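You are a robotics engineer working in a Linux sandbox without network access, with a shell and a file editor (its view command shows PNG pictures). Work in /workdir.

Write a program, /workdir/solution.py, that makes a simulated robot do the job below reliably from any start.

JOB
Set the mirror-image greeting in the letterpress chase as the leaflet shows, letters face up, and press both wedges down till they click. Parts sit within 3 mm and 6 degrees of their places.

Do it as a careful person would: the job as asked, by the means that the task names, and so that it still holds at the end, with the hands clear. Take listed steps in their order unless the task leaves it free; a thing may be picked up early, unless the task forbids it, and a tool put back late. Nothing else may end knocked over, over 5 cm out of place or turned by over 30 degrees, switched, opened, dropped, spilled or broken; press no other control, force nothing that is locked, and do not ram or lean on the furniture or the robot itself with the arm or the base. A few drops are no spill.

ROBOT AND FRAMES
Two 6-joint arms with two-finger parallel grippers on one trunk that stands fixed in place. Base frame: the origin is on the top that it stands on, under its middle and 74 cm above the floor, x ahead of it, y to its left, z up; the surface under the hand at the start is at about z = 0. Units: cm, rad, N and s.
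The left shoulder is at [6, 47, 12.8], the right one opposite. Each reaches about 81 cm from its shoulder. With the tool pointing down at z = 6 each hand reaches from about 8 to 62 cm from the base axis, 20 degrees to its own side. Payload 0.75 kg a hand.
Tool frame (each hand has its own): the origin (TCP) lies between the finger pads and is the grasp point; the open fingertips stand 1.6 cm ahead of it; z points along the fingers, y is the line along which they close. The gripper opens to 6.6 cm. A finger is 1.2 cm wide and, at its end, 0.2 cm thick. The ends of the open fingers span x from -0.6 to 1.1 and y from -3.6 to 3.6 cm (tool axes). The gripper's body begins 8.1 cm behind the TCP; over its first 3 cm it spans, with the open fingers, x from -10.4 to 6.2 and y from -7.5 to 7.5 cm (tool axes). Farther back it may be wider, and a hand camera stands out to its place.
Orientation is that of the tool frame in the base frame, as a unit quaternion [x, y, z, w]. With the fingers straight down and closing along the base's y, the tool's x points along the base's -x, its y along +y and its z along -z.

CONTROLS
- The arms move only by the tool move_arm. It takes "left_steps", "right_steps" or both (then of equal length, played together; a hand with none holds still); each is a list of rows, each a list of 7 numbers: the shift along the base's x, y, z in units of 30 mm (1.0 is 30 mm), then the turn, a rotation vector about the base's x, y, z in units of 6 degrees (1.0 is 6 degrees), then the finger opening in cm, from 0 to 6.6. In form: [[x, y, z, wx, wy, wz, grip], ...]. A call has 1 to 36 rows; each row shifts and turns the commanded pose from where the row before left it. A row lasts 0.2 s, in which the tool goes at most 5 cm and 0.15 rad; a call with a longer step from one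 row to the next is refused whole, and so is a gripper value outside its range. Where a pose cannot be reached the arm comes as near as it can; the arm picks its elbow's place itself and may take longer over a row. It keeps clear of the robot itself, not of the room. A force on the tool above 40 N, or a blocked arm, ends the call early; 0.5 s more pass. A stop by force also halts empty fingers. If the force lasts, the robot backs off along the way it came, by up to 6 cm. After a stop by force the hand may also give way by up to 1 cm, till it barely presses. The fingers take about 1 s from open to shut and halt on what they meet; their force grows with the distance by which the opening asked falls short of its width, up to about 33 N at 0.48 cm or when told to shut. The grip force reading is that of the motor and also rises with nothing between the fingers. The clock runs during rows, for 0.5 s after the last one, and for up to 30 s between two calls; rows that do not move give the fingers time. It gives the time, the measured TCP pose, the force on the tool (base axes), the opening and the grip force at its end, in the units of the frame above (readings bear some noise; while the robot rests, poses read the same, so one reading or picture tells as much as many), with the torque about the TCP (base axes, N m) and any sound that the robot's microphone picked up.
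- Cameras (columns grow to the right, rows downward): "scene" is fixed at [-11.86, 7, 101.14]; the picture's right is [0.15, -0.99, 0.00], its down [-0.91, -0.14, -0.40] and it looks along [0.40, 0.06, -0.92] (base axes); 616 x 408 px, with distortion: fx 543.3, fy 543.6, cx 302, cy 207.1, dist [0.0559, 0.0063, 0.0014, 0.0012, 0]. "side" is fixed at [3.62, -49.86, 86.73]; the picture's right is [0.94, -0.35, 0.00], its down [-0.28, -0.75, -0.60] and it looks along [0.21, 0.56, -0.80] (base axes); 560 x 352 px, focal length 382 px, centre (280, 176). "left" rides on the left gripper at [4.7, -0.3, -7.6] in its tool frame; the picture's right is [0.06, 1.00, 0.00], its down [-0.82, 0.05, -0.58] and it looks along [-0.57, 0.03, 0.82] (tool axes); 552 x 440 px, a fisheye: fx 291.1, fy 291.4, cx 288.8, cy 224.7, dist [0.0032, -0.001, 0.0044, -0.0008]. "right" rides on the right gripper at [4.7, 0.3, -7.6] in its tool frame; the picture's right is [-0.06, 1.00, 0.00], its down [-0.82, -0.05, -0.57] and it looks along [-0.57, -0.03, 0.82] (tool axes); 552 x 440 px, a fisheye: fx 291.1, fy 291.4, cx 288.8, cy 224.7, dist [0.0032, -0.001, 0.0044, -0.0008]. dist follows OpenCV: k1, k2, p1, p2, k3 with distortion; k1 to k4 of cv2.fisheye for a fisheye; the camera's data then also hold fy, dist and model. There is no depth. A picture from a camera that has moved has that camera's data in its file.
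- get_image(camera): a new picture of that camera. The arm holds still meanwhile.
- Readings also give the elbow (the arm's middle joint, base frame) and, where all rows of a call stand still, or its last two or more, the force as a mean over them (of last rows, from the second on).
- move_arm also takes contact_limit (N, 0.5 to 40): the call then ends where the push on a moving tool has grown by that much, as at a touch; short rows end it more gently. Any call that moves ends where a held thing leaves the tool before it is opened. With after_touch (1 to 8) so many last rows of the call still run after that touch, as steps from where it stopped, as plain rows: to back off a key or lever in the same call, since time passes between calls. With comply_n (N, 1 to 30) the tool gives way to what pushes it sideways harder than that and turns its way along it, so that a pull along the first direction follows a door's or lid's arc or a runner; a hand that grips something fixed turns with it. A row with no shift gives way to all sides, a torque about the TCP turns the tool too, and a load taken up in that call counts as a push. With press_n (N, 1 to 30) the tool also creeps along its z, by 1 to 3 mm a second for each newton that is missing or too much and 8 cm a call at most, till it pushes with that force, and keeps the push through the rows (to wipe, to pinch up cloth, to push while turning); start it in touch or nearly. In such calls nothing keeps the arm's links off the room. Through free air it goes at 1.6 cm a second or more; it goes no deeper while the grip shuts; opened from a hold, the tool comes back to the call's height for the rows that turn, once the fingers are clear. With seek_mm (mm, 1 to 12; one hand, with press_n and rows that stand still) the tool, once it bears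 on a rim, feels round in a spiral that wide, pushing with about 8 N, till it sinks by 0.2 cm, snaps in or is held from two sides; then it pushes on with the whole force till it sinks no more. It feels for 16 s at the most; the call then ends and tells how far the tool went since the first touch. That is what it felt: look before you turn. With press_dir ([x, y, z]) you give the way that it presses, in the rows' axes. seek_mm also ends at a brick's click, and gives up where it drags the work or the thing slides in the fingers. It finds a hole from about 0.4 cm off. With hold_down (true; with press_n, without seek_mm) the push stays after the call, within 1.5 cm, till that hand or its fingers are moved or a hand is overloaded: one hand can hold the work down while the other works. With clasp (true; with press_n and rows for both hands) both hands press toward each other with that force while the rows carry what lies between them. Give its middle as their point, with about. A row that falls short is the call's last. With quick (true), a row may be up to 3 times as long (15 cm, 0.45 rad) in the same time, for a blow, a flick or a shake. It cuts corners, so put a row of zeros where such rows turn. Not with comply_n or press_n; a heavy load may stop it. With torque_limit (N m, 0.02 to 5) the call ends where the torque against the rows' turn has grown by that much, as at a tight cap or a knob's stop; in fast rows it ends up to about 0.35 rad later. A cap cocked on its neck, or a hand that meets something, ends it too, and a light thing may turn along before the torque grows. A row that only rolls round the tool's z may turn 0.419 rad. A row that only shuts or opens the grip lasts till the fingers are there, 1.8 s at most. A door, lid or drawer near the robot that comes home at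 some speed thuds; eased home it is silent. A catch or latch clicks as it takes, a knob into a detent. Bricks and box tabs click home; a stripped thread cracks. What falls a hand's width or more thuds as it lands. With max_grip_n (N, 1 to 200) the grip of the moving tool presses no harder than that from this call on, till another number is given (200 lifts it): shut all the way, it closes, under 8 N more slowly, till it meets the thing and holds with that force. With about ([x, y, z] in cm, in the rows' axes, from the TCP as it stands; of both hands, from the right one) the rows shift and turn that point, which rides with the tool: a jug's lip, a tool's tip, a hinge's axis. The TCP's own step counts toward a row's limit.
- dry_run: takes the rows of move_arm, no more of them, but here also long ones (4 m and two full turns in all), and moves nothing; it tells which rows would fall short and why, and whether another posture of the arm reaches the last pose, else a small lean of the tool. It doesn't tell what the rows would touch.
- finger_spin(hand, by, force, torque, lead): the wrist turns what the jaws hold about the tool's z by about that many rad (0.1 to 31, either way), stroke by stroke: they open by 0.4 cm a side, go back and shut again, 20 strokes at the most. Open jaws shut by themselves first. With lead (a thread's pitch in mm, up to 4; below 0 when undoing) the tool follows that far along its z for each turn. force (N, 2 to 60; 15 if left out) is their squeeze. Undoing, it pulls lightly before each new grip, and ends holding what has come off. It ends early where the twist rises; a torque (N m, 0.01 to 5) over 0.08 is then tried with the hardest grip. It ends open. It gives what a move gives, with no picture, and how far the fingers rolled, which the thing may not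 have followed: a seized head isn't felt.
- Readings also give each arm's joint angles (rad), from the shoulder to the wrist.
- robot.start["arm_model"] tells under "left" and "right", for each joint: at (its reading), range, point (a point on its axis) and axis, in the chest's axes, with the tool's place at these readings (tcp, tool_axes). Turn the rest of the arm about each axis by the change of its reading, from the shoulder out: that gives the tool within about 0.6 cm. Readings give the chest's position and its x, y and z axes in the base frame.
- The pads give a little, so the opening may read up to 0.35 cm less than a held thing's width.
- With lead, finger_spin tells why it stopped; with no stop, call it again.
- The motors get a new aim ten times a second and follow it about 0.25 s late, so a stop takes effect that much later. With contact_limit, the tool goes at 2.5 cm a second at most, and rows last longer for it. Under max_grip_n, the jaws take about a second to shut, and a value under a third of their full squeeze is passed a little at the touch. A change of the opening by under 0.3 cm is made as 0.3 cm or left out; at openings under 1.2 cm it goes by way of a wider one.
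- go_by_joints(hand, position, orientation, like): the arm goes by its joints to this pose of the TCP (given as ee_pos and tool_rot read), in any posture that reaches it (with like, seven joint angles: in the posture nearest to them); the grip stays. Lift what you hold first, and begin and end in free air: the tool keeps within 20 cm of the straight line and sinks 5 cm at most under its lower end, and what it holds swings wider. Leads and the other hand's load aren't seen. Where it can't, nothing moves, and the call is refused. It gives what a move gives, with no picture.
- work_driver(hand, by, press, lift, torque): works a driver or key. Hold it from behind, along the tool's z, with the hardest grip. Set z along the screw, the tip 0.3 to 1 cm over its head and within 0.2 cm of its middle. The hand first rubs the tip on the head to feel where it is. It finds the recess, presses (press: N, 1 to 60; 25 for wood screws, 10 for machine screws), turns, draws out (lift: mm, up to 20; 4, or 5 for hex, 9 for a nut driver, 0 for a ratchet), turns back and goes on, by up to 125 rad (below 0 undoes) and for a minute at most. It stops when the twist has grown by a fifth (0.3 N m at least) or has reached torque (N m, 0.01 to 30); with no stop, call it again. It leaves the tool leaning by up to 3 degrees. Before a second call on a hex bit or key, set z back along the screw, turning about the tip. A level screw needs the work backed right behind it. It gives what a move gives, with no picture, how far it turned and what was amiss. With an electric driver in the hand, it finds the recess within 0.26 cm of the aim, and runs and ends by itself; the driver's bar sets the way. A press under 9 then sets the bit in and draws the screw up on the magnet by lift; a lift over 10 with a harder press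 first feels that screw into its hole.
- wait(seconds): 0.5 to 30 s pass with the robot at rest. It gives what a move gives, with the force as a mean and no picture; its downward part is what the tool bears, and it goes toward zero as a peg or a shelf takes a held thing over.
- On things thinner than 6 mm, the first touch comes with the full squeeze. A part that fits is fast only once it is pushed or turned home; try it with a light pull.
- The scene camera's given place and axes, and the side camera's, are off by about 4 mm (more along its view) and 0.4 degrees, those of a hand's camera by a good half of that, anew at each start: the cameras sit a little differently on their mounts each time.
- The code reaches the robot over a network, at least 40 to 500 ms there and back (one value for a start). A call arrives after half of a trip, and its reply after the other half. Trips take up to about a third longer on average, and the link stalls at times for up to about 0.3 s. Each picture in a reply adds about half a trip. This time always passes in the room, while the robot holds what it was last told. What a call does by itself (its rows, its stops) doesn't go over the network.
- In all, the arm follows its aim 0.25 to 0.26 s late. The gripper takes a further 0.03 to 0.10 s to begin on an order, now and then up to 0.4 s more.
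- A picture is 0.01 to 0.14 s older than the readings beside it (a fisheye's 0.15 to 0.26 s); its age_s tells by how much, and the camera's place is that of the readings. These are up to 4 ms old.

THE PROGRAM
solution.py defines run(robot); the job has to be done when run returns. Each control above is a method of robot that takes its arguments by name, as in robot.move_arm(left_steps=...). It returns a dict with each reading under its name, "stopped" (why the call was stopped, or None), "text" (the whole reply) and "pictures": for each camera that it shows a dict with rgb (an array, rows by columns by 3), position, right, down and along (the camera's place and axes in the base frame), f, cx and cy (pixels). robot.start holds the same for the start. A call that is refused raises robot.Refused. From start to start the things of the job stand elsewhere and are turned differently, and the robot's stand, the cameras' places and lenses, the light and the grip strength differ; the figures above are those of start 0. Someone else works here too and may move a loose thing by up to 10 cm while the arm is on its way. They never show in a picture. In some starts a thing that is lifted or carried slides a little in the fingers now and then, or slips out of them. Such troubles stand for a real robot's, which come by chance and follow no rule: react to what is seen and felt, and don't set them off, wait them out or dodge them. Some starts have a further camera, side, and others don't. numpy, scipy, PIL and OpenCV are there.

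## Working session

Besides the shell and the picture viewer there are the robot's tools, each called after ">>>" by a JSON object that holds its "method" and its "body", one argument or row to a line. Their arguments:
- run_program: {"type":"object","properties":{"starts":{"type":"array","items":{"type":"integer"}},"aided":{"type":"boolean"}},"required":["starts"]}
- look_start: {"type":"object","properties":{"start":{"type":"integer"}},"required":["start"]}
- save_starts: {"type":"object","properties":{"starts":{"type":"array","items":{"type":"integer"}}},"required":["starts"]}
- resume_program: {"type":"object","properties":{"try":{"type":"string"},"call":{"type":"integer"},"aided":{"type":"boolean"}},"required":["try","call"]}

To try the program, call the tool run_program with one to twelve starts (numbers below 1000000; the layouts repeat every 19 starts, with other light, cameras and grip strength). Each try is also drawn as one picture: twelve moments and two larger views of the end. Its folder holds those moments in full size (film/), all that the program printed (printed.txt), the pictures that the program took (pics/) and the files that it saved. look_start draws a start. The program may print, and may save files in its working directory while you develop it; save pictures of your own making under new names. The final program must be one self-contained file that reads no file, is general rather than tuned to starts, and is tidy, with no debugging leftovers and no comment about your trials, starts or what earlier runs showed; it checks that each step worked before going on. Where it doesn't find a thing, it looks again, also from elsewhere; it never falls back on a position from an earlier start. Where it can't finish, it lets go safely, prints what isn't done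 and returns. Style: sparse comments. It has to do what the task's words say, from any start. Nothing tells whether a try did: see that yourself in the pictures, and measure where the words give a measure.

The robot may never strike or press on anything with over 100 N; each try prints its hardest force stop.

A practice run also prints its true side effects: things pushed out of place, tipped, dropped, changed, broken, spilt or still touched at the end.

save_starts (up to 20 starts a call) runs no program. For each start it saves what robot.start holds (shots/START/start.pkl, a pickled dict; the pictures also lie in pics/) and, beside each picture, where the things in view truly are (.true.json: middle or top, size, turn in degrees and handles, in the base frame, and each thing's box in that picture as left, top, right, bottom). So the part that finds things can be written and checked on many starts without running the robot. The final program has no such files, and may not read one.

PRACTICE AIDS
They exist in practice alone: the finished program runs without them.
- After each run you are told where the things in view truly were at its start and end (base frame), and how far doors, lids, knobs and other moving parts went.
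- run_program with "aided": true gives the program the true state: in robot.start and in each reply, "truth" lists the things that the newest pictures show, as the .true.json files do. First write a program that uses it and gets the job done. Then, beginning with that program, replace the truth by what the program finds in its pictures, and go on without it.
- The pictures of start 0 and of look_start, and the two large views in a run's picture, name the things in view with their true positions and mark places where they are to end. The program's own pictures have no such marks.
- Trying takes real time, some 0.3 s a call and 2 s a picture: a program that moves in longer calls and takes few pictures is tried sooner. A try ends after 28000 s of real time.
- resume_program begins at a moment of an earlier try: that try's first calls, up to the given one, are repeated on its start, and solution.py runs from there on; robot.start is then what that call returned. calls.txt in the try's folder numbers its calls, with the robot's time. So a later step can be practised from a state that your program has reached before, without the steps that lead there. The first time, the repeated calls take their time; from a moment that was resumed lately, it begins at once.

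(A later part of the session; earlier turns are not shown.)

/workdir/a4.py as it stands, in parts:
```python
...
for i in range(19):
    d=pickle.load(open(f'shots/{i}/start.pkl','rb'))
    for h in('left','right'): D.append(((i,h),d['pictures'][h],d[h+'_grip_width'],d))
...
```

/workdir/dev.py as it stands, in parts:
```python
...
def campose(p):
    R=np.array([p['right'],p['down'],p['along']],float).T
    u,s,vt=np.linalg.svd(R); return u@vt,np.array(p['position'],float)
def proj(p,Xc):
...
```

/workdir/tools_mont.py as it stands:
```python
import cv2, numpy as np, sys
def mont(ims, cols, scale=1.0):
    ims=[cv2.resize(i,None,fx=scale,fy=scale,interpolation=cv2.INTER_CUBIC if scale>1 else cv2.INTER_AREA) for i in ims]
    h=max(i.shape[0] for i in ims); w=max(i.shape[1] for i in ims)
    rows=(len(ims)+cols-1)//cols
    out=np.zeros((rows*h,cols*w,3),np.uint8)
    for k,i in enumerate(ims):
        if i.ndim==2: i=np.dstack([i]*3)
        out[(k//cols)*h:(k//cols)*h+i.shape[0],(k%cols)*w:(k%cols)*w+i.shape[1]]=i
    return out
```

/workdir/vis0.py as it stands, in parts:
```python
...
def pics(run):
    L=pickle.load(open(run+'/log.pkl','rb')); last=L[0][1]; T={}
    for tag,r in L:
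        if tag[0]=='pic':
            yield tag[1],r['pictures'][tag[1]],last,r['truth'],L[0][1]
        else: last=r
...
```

View /workdir/tmp/a.png

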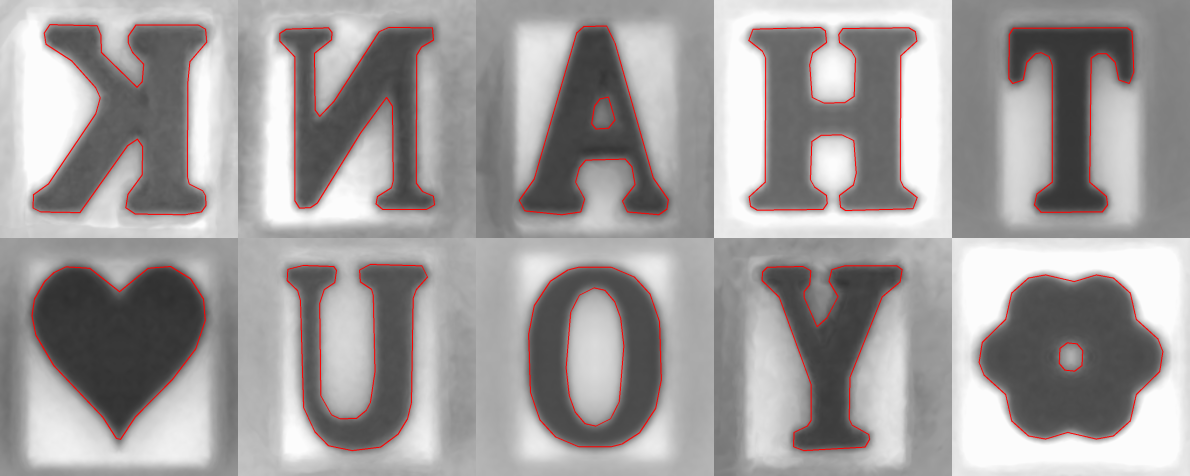

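```bash
cd /workdir; cat > src/head.py <<'E'
"""Set the mirror-image THANK YOU in the letterpress chase and press both wedges home.

Known shapes are fitted to the edges in the hand cameras' pictures. One Kalman filter holds the poses of
all things together with the errors of the arms' readings and camera mounts. Lengths in cm, angles in rad.
"""
import itertools

import cv2
import numpy as np
from scipy import ndimage
from scipy.spatial import ConvexHull

# Block width, and the outline of its face in units of 0.1 mm.
E
cat > src/see.py <<'E'
LINES = (("K", "N", "A", "H", "T"), ("heart", "U", "O", "Y", "flower"))
EITHER_WAY_UP = ("H", "O", "flower")
BLOCK_DEPTH, BLOCK_BODY, BLOCK_FACE = 3.0, 2.1, 2.3
BARS = {"first long bar": 12.2, "second long bar": 12.2, "short bar": 9.2}
BAR_SIDE = 1.6
WEDGES = {"long wedge": 5.4, "short wedge": 4.2}
WEDGE_WIDTH, WEDGE_HEIGHT = 2.4, 2.1

# The chase's x runs along the lines and its y towards the first line, as in the leaflet's view from above.
OUTER, INNER, RIM, BED = (9.6, 7.3), (8.21, 5.91), 2.0, 0.8
LUGS = (((-5.59, -5.91), (-4.83, -4.84)), ((0.75, -5.91), (1.51, -4.84)),
        ((7.14, -1.73), (8.21, -0.97)), ((7.14, 3.42), (8.21, 4.17)))
LUG_TOP = 1.9

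# One finger in the tool frame, with the gripper shut: the blade, and the knuckle behind it.
BLADE = np.array([[0.95, 0, 1.57], [-0.07, 0, 1.54], [-2.46, 0.66, -5], [1.77, 1.75, -2.5],
                  [0.95, 0.02, 1.57], [2.25, 0.65, -5], [2.25, 2.8, -5], [-2.46, 2.8, -5]])
KNUCKLE = ((-2.7, 0.7, -8.5), (2.8, 14, -4.4))

TABLE, STEEL, IRON, FINGER, WOOD, BROWN, ORANGE, INK = range(8)
WARM = 0.34
X, Y, Z = np.eye(3)
DEG = np.pi / 180


# ---------------------------------------------------------------- geometry

def rot(w):
    return cv2.Rodrigues(np.asarray(w, float))[0]


def rotvec(R):
    return cv2.Rodrigues(np.ascontiguousarray(R[:3, :3]))[0].ravel()


def pose(p=(0, 0, 0), w=(0, 0, 0)):
    T = np.eye(4)
    T[:3, :3], T[:3, 3] = rot(w), p
    return T


def from_axes(p, R):
    u, _, vt = np.linalg.svd(np.asarray(R, float))
    T = pose(p)
    T[:3, :3] = u @ vt
    return T


def inv(T):
    return np.linalg.inv(T)


def apply(T, points):
    return np.asarray(points, float) @ T[:3, :3].T + T[:3, 3]


def yaw_of(T):
    return np.arctan2(T[1, 0], T[0, 0])


def wrap(angle, period=2 * np.pi):
    return (angle + period / 2) % period - period / 2


def norm(v):
    return np.linalg.norm(v, axis=-1)


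def unit(v):
    return v / np.maximum(norm(v), 1e-12)[..., None]


def soft(x):
    return 1 / (1 + np.exp(-np.clip(x, -20, 20)))


def span(half, step):
    n = int(half / step + 1e-6)
    return np.arange(-n, n + 1) * step


def grid(*axes):
    return np.stack(np.meshgrid(*axes, indexing="ij"), -1).reshape(-1, len(axes)).astype(float)


def box(lo, hi):
    return np.array(list(itertools.product(*zip(lo, hi))), float)


def box_edges(corners):
    return [(corners[a], corners[b]) for a in range(8) for b in range(a) if a ^ b in (1, 2, 4)]


def along(segments, step):
    """Evenly spaced points on the segments, with their tangents."""
    points, tangents = [np.zeros((0, 3))], [np.zeros((0, 3))]
    for a, b in segments:
        n = max(1, round(norm(b - a) / step))
        points.append(a + (np.arange(n)[:, None] + 0.5) / n * (b - a))
        tangents.append(np.tile(unit(b - a), (n, 1)))
    return np.concatenate(points), np.concatenate(tangents)


def loop(corners):
    return list(zip(corners, np.roll(corners, -1, axis=0)))


def rectangle(x, y, z):
    return loop(np.array([[x, y, z], [-x, y, z], [-x, -y, z], [x, -y, z]], float))


def solid(corners, material):
    planes = ConvexHull(corners).equations
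    planes = planes[np.unique(planes.round(4) + 0.0, axis=0, return_index=True)[1]]
    middle = corners.mean(0)
    return planes, material, middle, norm(corners - middle).max()


def outlines(name):
    return [np.array([p.split(",") for p in ring.split()], float) / 100 for ring in GLYPHS[name][1].split("/")]


def wood_at(name, points):
    """Share of bare wood round each point of a block's face."""
    face = np.ones((400, 400), np.float32)
    cv2.fillPoly(face, [np.round(ring * 100 + 200).astype(np.int32) for ring in outlines(name)], 0)
    return sample(cv2.GaussianBlur(face, (0, 0), 6), points[:, :2] * 100 + 200)


# ---------------------------------------------------------------- the filter and the things in it

class Filter:
    """Joint covariance of the small errors, six each, of all frames."""

    def __init__(self):
        self.frames, self.P = [], np.zeros((0, 0))

    def add(self, frame):
        self.frames.append(frame)
        self.P = np.pad(self.P, (0, 6))
        return slice(len(self.P) - 6, len(self.P))

    def nudge(self, step):
        for frame in self.frames:
            frame.nudge(step[frame.slot])


class Frame:
    def __init__(self, flt, parent=None, T=np.eye(4), sd=0):
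        self.filter, self.slot = flt, flt.add(self)
        self.reset(parent, T, sd)

    def reset(self, parent, T, sd):
        self.parent, self.T = parent, T.copy()
        self.loosen(sd, keep=0)

    def loosen(self, sd, keep=1.0):
        P = self.filter.P
        P[self.slot] *= keep
        P[:, self.slot] *= keep
        P[self.slot, self.slot] += np.diag(np.ones(6) * np.square(sd))

    def nudge(self, step):
        T = pose(self.T[:3, 3] + step[:3])
        T[:3, :3] = rot(step[3:]) @ self.T[:3, :3]
        self.T = T

    def world(self):
        return self.parent.world() @ self.T if self.parent else self.T

    def own_twist(self):
        R = self.parent.world()[:3, :3] if self.parent else np.eye(3)
        return np.block([[R, np.cross(self.world()[:3, 3], R.T).T], [np.zeros((3, 3)), R]])

    def twist(self):
        """How the frame moves in the world for each entry of the filter's state."""
        M = self.parent.twist() if self.parent else np.zeros((6, len(self.filter.P)))
        M[:, self.slot] = self.own_twist()
        return M


def level(shift, turn):
    """Spread of something that lies flat."""
    return [shift, shift, 0, 0, 0, turn * DEG]


class Body(Frame):
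    def __init__(self, flt, name, solids, edges, step=0.35):
        super().__init__(flt)
        self.name, self.solids, self.known = name, solids, False
        self.points, self.tangents = along(edges, step)
        self.relief = np.zeros(len(self.points), bool)


class Chase(Body):
    def __init__(self, flt):
        (a, b), (x, y) = OUTER, INNER
        lugs = [box((*lo, BED), (*hi, LUG_TOP)) for lo, hi in LUGS]
        walls = [box((-a, y, 0), (a, b, RIM)), box((-a, -b, 0), (a, -y, RIM)),
                 box((-a, -y, 0), (-x, y, RIM)), box((x, -y, 0), (a, y, RIM))]
        solids = [solid(v, IRON) for v in walls + lugs] + [solid(box((-x, -y, 0), (x, y, BED)), STEEL)]
        shapes = [box((-a, -b, 0.08), (a, b, RIM)), box((-x, -y, BED - 0.03), (x, y, RIM))] + lugs
        super().__init__(flt, "chase", solids, [e for v in shapes for e in box_edges(v)], 0.45)
        rings = [(rectangle(a - 0.7, b - 0.7, RIM), IRON), (rectangle(x - 1.8, y - 1.8, BED), STEEL),
                 (rectangle(a + 1.2, b + 1.2, 0), TABLE)]
        rings = [(along(edges, 1.8)[0], material) for edges, material in rings]
        self.skin = np.concatenate([p for p, _ in rings])
        self.coat = np.concatenate([np.full(len(p), m) for p, m in rings])


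class Part(Body):
    """Origin in the middle of the underside; x along a bar or wedge, y up the letter."""

    def __init__(self, flt, name):
        if name in GLYPHS:
            self.size, self.material = np.array([GLYPHS[name][0], BLOCK_DEPTH, BLOCK_BODY]), WOOD
        elif name in BARS:
            self.size, self.material = np.array([BARS[name], BAR_SIDE, BAR_SIDE]), BROWN
        else:
            self.size, self.material = np.array([WEDGES[name], WEDGE_WIDTH, WEDGE_HEIGHT]), ORANGE
        self.period = np.pi if name in EITHER_WAY_UP or name not in GLYPHS else 2 * np.pi
        x, y, z = self.size * [0.5, 0.5, 1]
        corners = box((-x, -y, 0.23), (x, y, z))
        if self.material == ORANGE:
            corners[::2, :2] -= np.sign(corners[::2, :2]) * 0.09
        super().__init__(flt, name, [solid(corners, self.material)], box_edges(corners))
        if self.material == WOOD:
            rings = [np.c_[ring, np.full(len(ring), BLOCK_FACE)] for ring in outlines(name)]
            points, tangents = along([e for ring in rings for e in loop(ring) if norm(e[1] - e[0]) > 0.28], 0.3)
            self.relief = np.r_[self.relief, np.ones(len(points), bool)]
            self.points, self.tangents = np.r_[self.points, points], np.r_[self.tangents, tangents]
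            self.skin = grid(span(x - 0.05, 0.18), span(y - 0.05, 0.18), [BLOCK_FACE - 0.08])
            self.wood = wood_at(name, self.skin)
        else:
            top, foot = (along(rectangle(x - d, y - d, h), 0.5)[0] for d, h in ((0.15, z), (0.3, 0.35)))
            self.skin = np.r_[top, foot]
            self.coat = np.r_[np.full(len(top), self.material), np.full(len(foot), INK)]


class Fingers(Body):
    def __init__(self, flt, tool):
        super().__init__(flt, "fingers", [], [])
        self.parent, self.known = tool, True

    def open_to(self, width, measure):
        sides = [(v + [0, width / 2, 0]) * [1, s, 1] for s in (1, -1) for v in (BLADE, box(*KNUCKLE))]
        self.solids = [solid(v, FINGER) for v in sides]
        edges = [(v[a], v[a] + share * (v[b] - v[a])) for v in sides[::2]
                 for a, b, share in ((0, 1, 1), (1, 2, 0.6), (0, 3, 0.7))]
        self.points, self.tangents = along(edges if measure else [], 0.2)
        self.relief = np.zeros(len(self.points), bool)


# ---------------------------------------------------------------- pictures

def sample(image, uv):
    flat = uv.reshape(-1, 2).astype(np.float32)
    padded = np.pad(flat, ((0, 1000 - len(flat) % 1000), (0, 0))).reshape(-1, 1000, 2)
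    out = cv2.remap(image, padded, None, cv2.INTER_LINEAR, borderMode=cv2.BORDER_REPLICATE)
    return out.reshape((-1,) + image.shape[2:])[:len(flat)].reshape(uv.shape[:-1] + image.shape[2:])


def camera_pose(picture):
    return from_axes(picture["position"], np.array([picture["right"], picture["down"], picture["along"]]).T)


def tones(colour):
    """Brightness, warmth (red against blue) and redness (red against green), with the table as white."""
    r, g, b = np.moveaxis(np.maximum(colour, 0) + 0.03, -1, 0)
    return colour.mean(-1), np.log(r / b), np.log(r / g)


def woodiness(colour):
    return colour[..., 1] - 0.6 * colour[..., 2]


class View:
    def __init__(self, picture):
        self.T = camera_pose(picture)
        self.fisheye = picture.get("model") == "fisheye"
        self.focal = np.array([picture["f"], picture.get("fy", picture["f"])])
        self.centre = np.array([picture["cx"], picture["cy"]])
        self.k = np.asarray(picture.get("dist", np.zeros(5)), float)
        rgb = np.asarray(picture["rgb"], np.float32)[..., :3]
        self.height, self.width = rgb.shape[:2]
        pixels = cv2.GaussianBlur(rgb, (0, 0), 2)[::4, ::4].reshape(-1, 3) + 1
        pixels = pixels[pixels.mean(1) > 0.5 * np.percentile(pixels.mean(1), 75)]
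        warmth = np.log(pixels[:, 0] / pixels[:, 2])
        self.image = rgb / np.median(pixels[warmth < np.percentile(warmth, 8) + 0.07], axis=0)
        smooth = cv2.GaussianBlur(self.image, (0, 0), 0.8)
        self.light, self.warmth, red = tones(smooth)
        self.wood = woodiness(smooth)
        warm = soft((self.warmth - WARM) / 0.035)
        reddish = soft((red - 0.47 * self.warmth) / 0.015)
        orange = soft((red - 0.56) / 0.025)
        blue = soft((0.09 - self.warmth) / 0.015) * soft((self.light - 0.4) / 0.04)
        dark = soft((0.72 - self.light) / 0.06)
        self.looks = {TABLE: blue, STEEL: (1 - blue) * (1 - dark * (1 - warm)), IRON: (1 - blue) * (1 - warm) * dark,
                      BROWN: warm * reddish * (1 - orange), ORANGE: warm * orange, INK: warm}

    @property
    def eye(self):
        return self.T[:3, 3]

    def lens(self, v):
        k = self.k
        if self.fisheye:
            r = np.hypot(v[..., 0], v[..., 1]) + 1e-9
            a = np.arctan2(r, v[..., 2])
            s = a * a
            return v[..., :2] * (a * (1 + s * (k[0] + s * (k[1] + s * (k[2] + s * k[3])))) / r)[..., None]
        x, y = (v[..., i] / np.maximum(v[..., 2], 1e-3) for i in (0, 1))
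        s = np.minimum(x * x + y * y, 2.0)
        gain = 1 + s * (k[0] + s * (k[1] + s * k[4]))
        return np.stack([x * gain + 2 * k[2] * x * y + k[3] * (s + 2 * x * x),
                         y * gain + 2 * k[3] * x * y + k[2] * (s + 2 * y * y)], -1)

    def project(self, points):
        return self.lens((points - self.eye) @ self.T[:3, :3]) * self.focal + self.centre

    def rays(self, uv):
        want = (uv - self.centre) / self.focal
        m = want
        for _ in range(3):
            a = norm(m)[..., None] + 1e-9
            v = np.concatenate([m / a * np.sin(a), np.cos(a)] if self.fisheye else [m, np.ones_like(a)], -1)
            m = m + want - self.lens(v)
        return unit(v) @ self.T[:3, :3].T

    def inside(self, uv, margin=4):
        ok = (uv > margin).all(-1) & (uv < [self.width - 1 - margin, self.height - 1 - margin]).all(-1)
        return ok & (norm(uv - self.centre) < self.focal[0] - margin) if self.fisheye else ok

    def ground(self, uv, z):
        d = self.rays(uv)
        return self.eye + d * ((z - self.eye[2]) / np.minimum(d[..., 2], -0.05))[..., None]

    def cast(self, bodies, rays):
        """Distance, face number and material of the first thing that each ray meets."""
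        depth = np.where(rays[:, 2] < -0.02, -self.eye[2] / np.minimum(rays[:, 2], -0.02), 1e3)
        face, material = np.zeros((2, len(rays)), int)
        count = 0
        for body in bodies:
            T = body.world()
            eye = (self.eye - T[:3, 3]) @ T[:3, :3]
            for planes, stuff, middle, radius in body.solids:
                count += 1
                to = T[:3, :3] @ (middle - eye)
                clear = to @ to - radius ** 2
                i = np.flatnonzero(rays @ to > np.sqrt(clear)) if clear > 0 else np.arange(len(rays))
                slope = rays[i] @ (T[:3, :3] @ planes[:, :3].T) + 1e-12
                t = -(planes[:, :3] @ eye + planes[:, 3]) / slope
                entry = np.where(slope < 0, t, -1e9)
                near = entry.max(1)
                hit = (near > 0) & (near < np.where(slope > 0, t, 1e9).min(1)) & (near < depth[i])
                depth[i[hit]], material[i[hit]] = near[hit], stuff
                face[i[hit]] = count * 32 + entry.argmax(1)[hit]
        return depth, face, material

    def render(self, bodies):
        uv = grid(np.arange(0, self.height, 2), np.arange(0, self.width, 2))[:, ::-1] + 0.5
        depth, _, material = self.cast(bodies, self.rays(uv))
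        depth[~self.inside(uv)], material[~self.inside(uv)] = 0, FINGER
        shape = ((self.height + 1) // 2, (self.width + 1) // 2)
        return [cv2.resize(m.reshape(shape).astype(np.float32), (self.width, self.height),
                           interpolation=cv2.INTER_NEAREST) for m in (depth, material)]

    def edges(self, bodies):
        """The points of the bodies' edges that should show, and the materials on their two sides."""
        owner = np.concatenate([np.full(len(b.points), i) for i, b in enumerate(bodies)])
        relief = np.concatenate([b.relief for b in bodies])
        local = np.concatenate([b.points for b in bodies])
        poses = np.array([b.world() for b in bodies])[owner]
        tangent = np.einsum("nij,nj->ni", poses[:, :3, :3], np.concatenate([b.tangents for b in bodies]))
        outward = np.cross(tangent, poses[:, :3, 2])
        facing = (outward * (self.eye - poses[:, :3, 3])).sum(1) > 0
        local[relief & facing, 2] = BLOCK_BODY
        world = np.einsum("nij,nj->ni", poses[:, :3, :3], local) + poses[:, :3, 3]
        uv, distance = self.project(world), norm(world - self.eye)
        step = self.project(world + 0.01 * tangent) - uv
        normal = unit(step[:, ::-1] * [-1, 1])
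        normal[relief & (((self.project(world + 0.01 * outward) - uv) * normal).sum(1) < 0)] *= -1
        steep = (unit(self.eye - world) * poses[:, :3, 2]).sum(1)
        ok = self.inside(uv) & (norm(step) > 0.055) & (~relief | (distance < 27) & (steep > 0.55))
        ok[ok] = self.cast(bodies, unit(world[ok] - self.eye))[0] > distance[ok] - 0.08
        e = {k: v[ok] for k, v in dict(owner=owner, local=local, uv=uv, normal=normal, relief=relief).items()}
        probes = e["uv"][:, None] + np.array([-4, -2.5, -0.4, 0.4, 2.5, 4])[:, None] * e["normal"][:, None]
        _, face, stuff = (a.reshape(-1, 6) for a in self.cast(bodies, self.rays(probes.reshape(-1, 2))))
        e["a"], e["b"] = np.where(e["relief"], INK, stuff[:, 2]), np.where(e["relief"], WOOD, stuff[:, 3])
        e["clean"] = (face[:, 1] == face[:, 2]) & (face[:, 3] == face[:, 4]) | e["relief"]
        plain = (face[:, 2] != face[:, 3]) & (stuff[:, 1] == stuff[:, 2]) & (stuff[:, 3] == stuff[:, 4])
        finger = np.array([isinstance(b, Fingers) for b in bodies])[e["owner"]]
        ok = np.where(e["relief"], (stuff[:, 2:4] == WOOD).all(1), plain) & (finger | (stuff != FINGER).all(1))
        ok &= ~finger | (np.minimum(e["a"], e["b"]) < IRON)
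        e["bold"] = (e["a"] != e["b"]) & (np.minimum(e["a"], e["b"]) < WOOD)
        return {k: v[ok] for k, v in e.items()}

    def match(self, e, reach):
        """For each edge point, the best fitting edge within reach pixels and how good it is."""
        s = span(reach + 3, 0.5)
        uv = e["uv"][:, None] + s[:, None] * e["normal"][:, None]
        side = (e["normal"][:, ::-1] * [-1, 1])[:, None]
        colour = sum(sample(self.image, uv + k * side) for k in range(-2, 3)) / 5
        colour = ndimage.gaussian_filter1d(colour, 1.2, axis=1, mode="nearest")
        slope = norm(colour[:, 6:-4] - colour[:, 4:-6])
        light, warmth, _ = tones(colour)
        a, b = e["a"][:, None], e["b"][:, None]
        before, after = np.s_[:, 2:-10], np.s_[:, 10:-2]
        fit = 1.0
        for stuff, at in ((a, before), (b, after)):
            warm = soft((warmth[at] - WARM) / 0.04)
            fit = fit * np.where(stuff >= WOOD, warm, 1 - warm)
        gain = np.log((light[after] + 0.04) / (light[before] + 0.04))
        way = ((a == IRON) | (a == FINGER)) * (b < IRON) * 1.0 - ((b == IRON) | (b == FINGER)) * (a < IRON)
        fit = fit * np.where(way != 0, soft((gain * way - 0.15) / 0.06), 1)
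        wood = woodiness(colour)
        fit = np.where(e["relief"][:, None], soft((wood[after] - wood[before] - 0.04) / 0.015), fit)
        peak = (slope[:, 1:-1] >= slope[:, :-2]) & (slope[:, 1:-1] > slope[:, 2:])
        good = peak * fit * np.minimum(slope[:, 1:-1] / 0.08, 1)
        j = (good * np.sqrt(slope[:, 1:-1]) * np.exp(-(s[6:-6] / reach) ** 2)).argmax(1)
        i = np.arange(len(j))
        lo, mid, hi = slope[i, j], slope[i, j + 1], slope[i, j + 2]
        offset = s[6:-6][j] + peak[i, j] * 0.25 * (lo - hi) / np.minimum(lo - 2 * mid + hi, -1e-6)
        return offset, good[i, j]

    def rate(self, body, poses, depth):
        """How well the body's colours or letter match at each pose, leaving out what is hidden."""
        scores = []
        for chunk in np.array_split(poses, 1 + len(poses) * len(body.skin) // 300000):
            points = (body.skin @ chunk[:, :3, :3].transpose(0, 2, 1) + chunk[:, None, :3, 3]).astype(np.float32)
            uv = self.project(points)
            seen = self.inside(uv) & (sample(depth, uv) > norm(points - self.eye) - 0.5)
            count = np.maximum(seen.sum(1), 1)
            if body.name in GLYPHS:
                a, b = ((m - (m * seen).sum(1, keepdims=True) / count[:, None]) * seen
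                        for m in (sample(self.wood, uv), body.wood[None]))
                warm = (sample(self.looks[INK], uv) * seen) @ body.wood / np.maximum(seen @ body.wood, 1)
                score = (a * b).sum(1) / (norm(a) * norm(b) + 1e-6) + np.minimum(warm - 0.85, 0)
            else:
                score = sum((sample(self.looks[m], uv[:, body.coat == m]) * seen[:, body.coat == m]).sum(1)
                            for m in set(body.coat)) / count
            scores.append(score * np.minimum(seen.mean(1) / 0.6, 1) ** 0.5)
        return np.concatenate(scores)

    def search(self, body, start, steps, depth):
        """Best of the poses start * step, each step being x, y, z and a rotation vector."""
        poses = np.tile(np.eye(4), (len(steps), 1, 1))
        turns, index = np.unique(steps[:, 3:], axis=0, return_inverse=True)
        poses[:, :3, :3], poses[:, :3, 3] = np.array([rot(w) for w in turns])[index.ravel()], steps[:, :3]
        poses = start @ poses
        scores = self.rate(body, poses, depth)
        best = (scores - 1e-3 * norm(steps)).argmax()
        return scores[best], poses[best]


def flat_steps(half, step, turns):
    return grid(span(half, step), span(half, step), [0], [0], [0], turns)


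def fit(view, camera, bodies, muted=(), reaches=(8, 5, 3, 2)):
    """Iterated Kalman update. Gives the new covariance and each body's points expected and share found."""
    flt = camera.filter
    total = np.zeros(len(flt.P))
    keep = np.array([b not in muted for b in bodies])
    for reach in reaches:
        view.T = camera.world()
        e = view.edges(bodies)
        offset, good = view.match(e, reach)
        target = e["uv"] + offset[:, None] * e["normal"]
        usable = e["bold"] if reach > 3 else e["clean"]
        use = keep[e["owner"]] & (good > 0.3) & (usable | e["relief"] & (reach < 6))
        for _ in range(3):
            view.T = camera.world()
            poses = np.array([b.world() for b in bodies])[e["owner"]]
            points = np.einsum("nij,nj->ni", poses[:, :3, :3], e["local"]) + poses[:, :3, 3]
            uv = view.project(points)
            miss = ((uv - target) * e["normal"]).sum(1)
            D = np.stack([((view.project(points + 1e-3 * d) - uv) * e["normal"]).sum(1) * 1e3 for d in (X, Y, Z)], 1)
            rows = np.c_[D, np.cross(points, D)]
            weight = use * good / (1 + (miss / max(0.8, reach / 2.5)) ** 2) ** 2 / max(1.5, reach / 2) ** 2
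            H, g, own = np.zeros_like(flt.P), np.zeros(len(flt.P)), camera.twist()
            for i in np.unique(e["owner"][use]):
                m, M = e["owner"] == i, bodies[i].twist() - own
                H += M.T @ (rows[m].T * weight[m] @ rows[m]) @ M
                g += M.T @ (rows[m].T @ (weight * miss)[m])
            P = np.linalg.solve(np.eye(len(g)) + flt.P @ H, flt.P)
            step = P @ (H @ total - g) - total
            flt.nudge(step)
            total += step
    view.T = camera.world()
    telling = e["bold"] | e["relief"]
    found = (good > 0.3) & (np.abs(miss) < 1.3)
    report = {}
    for i, body in enumerate(bodies):
        m = telling & (e["owner"] == i)
        report[body] = (m.sum(), found[m].mean() if m.any() else 0.0)
    return (P + P.T) / 2, report
E
python3 - <<'E'
import sys; sys.path.insert(0,'/workdir')
src=''.join(open(f'/workdir/src/{n}.py').read() for n in('head','glyphs','see'))
open('/workdir/core.py','w').write(src)
E
cat > a14.py <<'E'
from core import *
import pickle,json,glob,time
from tools_mont import mont
np.set_printoptions(suppress=True,precision=2,linewidth=170)
ims=[]
for i in range(19):
    d=pickle.load(open(f'shots/{i}/start.pkl','rb')); v=View(d['pictures']['scene']); f=Filter(); c=Chase(f); t0=time.time()
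    depth=np.full(v.light.shape,1e3,np.float32)
    s,T=v.search(c,pose((32,3,0)),flat_steps(26,1.3,np.arange(0,180,10)*DEG),depth)
    s,T=v.search(c,T,flat_steps(1.2,.3,span(9,1.5)*DEG),depth)
    tr=[t for t in json.load(open(f'shots/{i}/pics/000_scene.true.json'))['things'] if 'chase' in t['name']]
    print(i,'%.2f'%s,T[:2,3]-tr[0]['centre'][:2] if tr else None,'%.1f'%wrap(yaw_of(T)/DEG-tr[0]['yaw'],180) if tr else '','%.1fs'%(time.time()-t0),end='; ')
    if i in(1,4,5,7,9,17): ims.append((np.dstack([v.looks[TABLE],v.looks[STEEL]*(1-v.looks[INK])*.7+v.looks[ORANGE]+.5*v.looks[BROWN],v.looks[INK]]).clip(0,1)*255).astype(np.uint8))
cv2.imwrite('tmp/a.png',mont(ims,3))
E
python3 a14.py
```

```text
0 0.97 [-0.05  0.06] -0.5 0.5s; 1 0.91 [-1.1   1.14] -1.5 0.4s; 2 0.85 [-1.3  -0.98] -2.0 0.4s; 3 0.92 [ 0.09 -0.87] -1.0 0.4s; 4 0.73 [0.  0.5] 1.0 0.5s; 5 0.92 [1.45 0.2 ] 1.0 0.4s; 6 0.91 [-0.5  1.1] -1.0 0.4s; 7 0.97 [0.9 0.1] 0.0 0.4s; 8 0.76 [-0.2   0.69] 0.0 0.4s; 9 0.88 [-0.12 -0.78] 2.5 0.4s; 10 0.90 [-0.56  1.87] -0.5 0.4s; 11 0.81 [-0.65 -0.44] 0.0 0.5s; 12 0.93 [ 0.5  -1.06] -2.0 0.5s; 13 0.74 [ 0.1 -0.2] -3.0 0.5s; 14 0.95 [ 0.2 -0.3] 0.5 0.5s; 15 0.96 [-0.15  0.24] 1.0 0.4s; 16 0.92 [-0.39  0.2 ] -1.5 0.4s; 17 0.92 [ 0.7 -0.7] 3.0 0.4s; 18 0.95 [ 0.7 -0.3] 1.5 0.4s; 
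```

View /workdir/tmp/a.png

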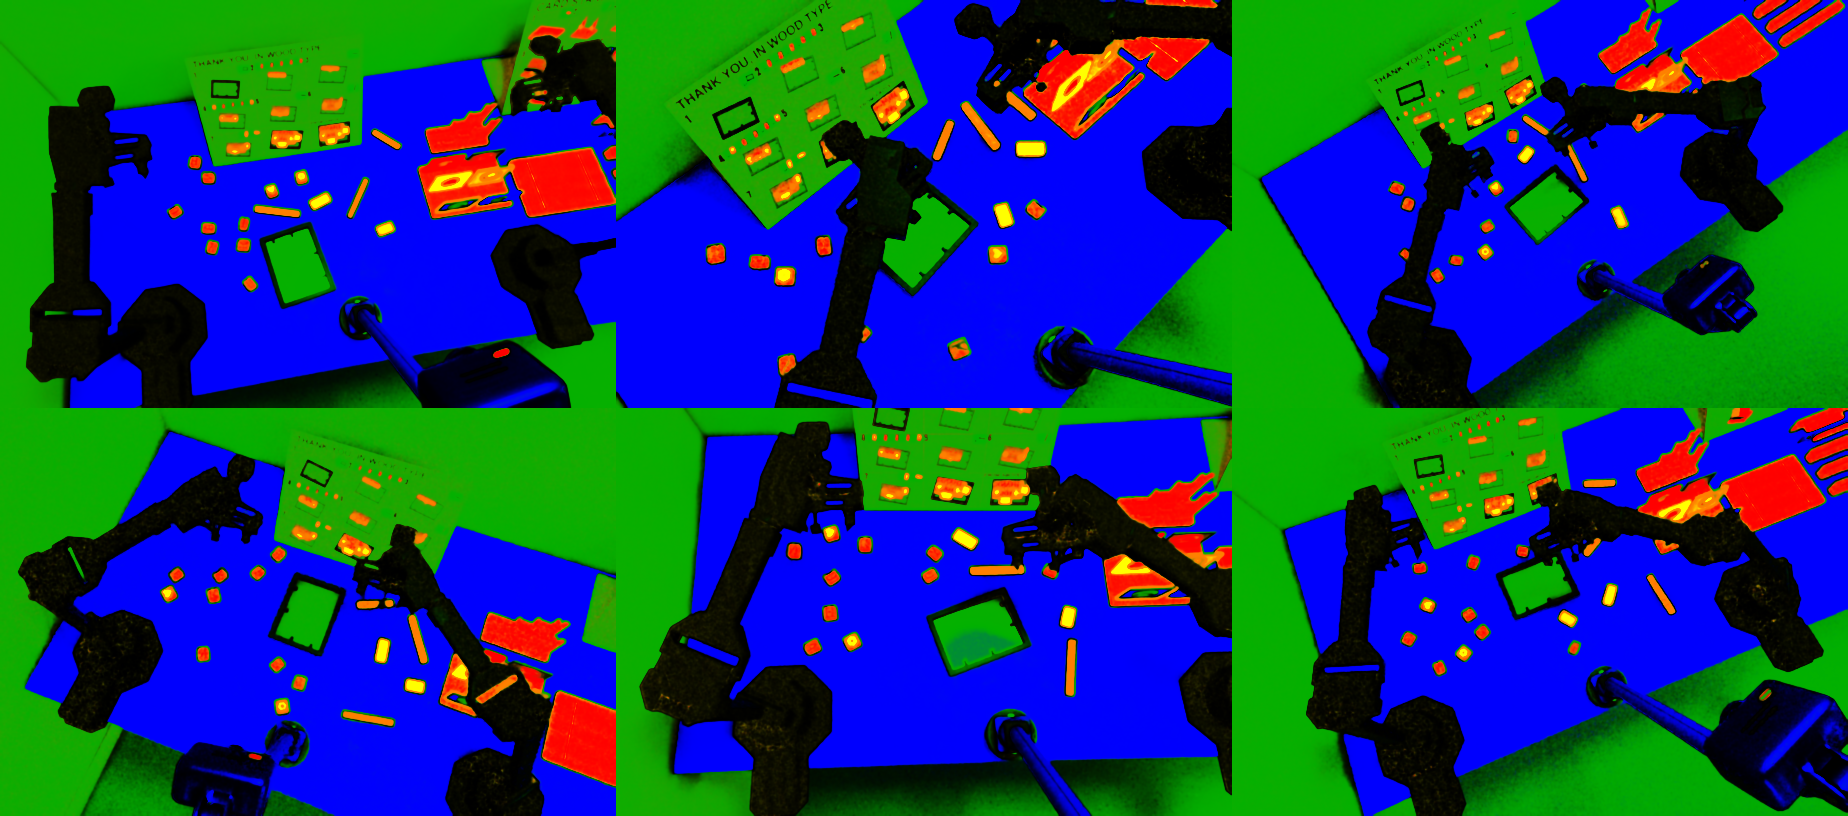

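```bash
cd /workdir; ls -la . src runs tmp; wc src/*
```

```text
.:
total 148
drwxr-xr-x  8 agent agent  4096 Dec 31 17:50 .
drwxr-xr-x 22 root  root   4096 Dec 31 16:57 ..
-rw-r--r--  1 agent agent  1155 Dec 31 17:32 a1.py
-rw-r--r--  1 agent agent  1048 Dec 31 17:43 a10.py
-rw-r--r--  1 agent agent  1796 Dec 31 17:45 a11.py
-rw-r--r--  1 agent agent  1630 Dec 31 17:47 a12.py
-rw-r--r--  1 agent agent  1694 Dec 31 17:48 a13.py
-rw-r--r--  1 agent agent   970 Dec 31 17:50 a14.py
-rw-r--r--  1 agent agent   649 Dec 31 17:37 a2.py
-rw-r--r--  1 agent agent   442 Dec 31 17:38 a3.py
-rw-r--r--  1 agent agent  1073 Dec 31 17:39 a4.py
-rw-r--r--  1 agent agent  2496 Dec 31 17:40 a5.py
-rw-r--r--  1 agent agent   651 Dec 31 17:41 a6.py
-rw-r--r--  1 agent agent   727 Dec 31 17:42 a7.py
-rw-r--r--  1 agent agent  1268 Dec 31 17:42 a8.py
-rw-r--r--  1 agent agent  4784 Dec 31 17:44 a9.py
-rw-r--r--  1 agent agent 26034 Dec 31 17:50 core.py
-rw-r--r--  1 agent agent  1141 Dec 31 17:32 dev.py
-rw-r--r--  1 agent agent  1124 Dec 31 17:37 kin.py
drwxr-xr-x  2 agent agent  4096 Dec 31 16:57 pics
drwxr-xr-x  7 agent agent  4096 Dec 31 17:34 runs
drwxr-xr-x 21 agent agent  4096 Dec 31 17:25 shots
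-rw-r--r--  1 agent agent  2801 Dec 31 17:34 solution.py
drwxr-xr-x  2 agent agent  4096 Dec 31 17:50 src
drwxr-xr-x  3 agent agent  4096 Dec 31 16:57 start0
drwxr-xr-x  2 agent agent  4096 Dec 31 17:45 tmp
-rw-r--r--  1 agent agent   497 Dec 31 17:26 tools_mont.py
-rw-r--r--  1 agent agent  2021 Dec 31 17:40 vis0.py
-rw-r--r--  1 agent agent  8110 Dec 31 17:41 vis1.py

runs:
total 28
drwxr-xr-x 7 agent agent 4096 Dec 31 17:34 .
drwxr-xr-x 8 agent agent 4096 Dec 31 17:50 ..
drwxr-xr-x 4 agent agent 4096 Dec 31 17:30 002_start0
drwxr-xr-x 4 agent agent 4096 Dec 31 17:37 003_start0
drwxr-xr-x 4 agent agent 4096 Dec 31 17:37 003_start12
drwxr-xr-x 4 agent agent 4096 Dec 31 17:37 003_start17
drwxr-xr-x 4 agent agent 4096 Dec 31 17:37 003_start9

src:
total 40
drwxr-xr-x 2 agent agent  4096 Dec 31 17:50 .
drwxr-xr-x 8 agent agent  4096 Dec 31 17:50 ..
-rw-r--r-- 1 agent agent  3012 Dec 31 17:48 glyphs.py
-rw-r--r-- 1 agent agent   479 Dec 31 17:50 head.py
-rw-r--r-- 1 agent agent 22543 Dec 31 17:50 see.py

tmp:
total 340100
drwxr-xr-x 2 agent agent      4096 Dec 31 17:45 .
drwxr-xr-x 8 agent agent      4096 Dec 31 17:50 ..
-rw-r--r-- 1 agent agent   1316893 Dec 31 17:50 a.png
-rw-r--r-- 1 agent agent   1113337 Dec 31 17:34 b.png
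-rw-r--r-- 1 agent agent 128485575 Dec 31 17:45 ba.pkl
-rw-r--r-- 1 agent agent  62707577 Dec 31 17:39 fing.pkl
-rw-r--r-- 1 agent agent  15265219 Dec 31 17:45 gly.pkl
-rw-r--r-- 1 agent agent   2201074 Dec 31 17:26 m0.png
-rw-r--r-- 1 agent agent   2134918 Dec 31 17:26 m1.png
-rw-r--r-- 1 agent agent   2596824 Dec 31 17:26 m2.png
-rw-r--r-- 1 agent agent      3455 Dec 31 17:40 mount.pkl
-rw-r--r-- 1 agent agent       997 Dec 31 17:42 off.pkl
-rw-r--r-- 1 agent agent   1596084 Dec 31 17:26 r0.png
-rw-r--r-- 1 agent agent   1550547 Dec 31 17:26 s0.png
-rw-r--r-- 1 agent agent 129258703 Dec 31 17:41 track.pkl
   42   371  3012 src/glyphs.py
   13    83   479 src/head.py
  497  2964 22543 src/see.py
  552  3418 26034 total
```

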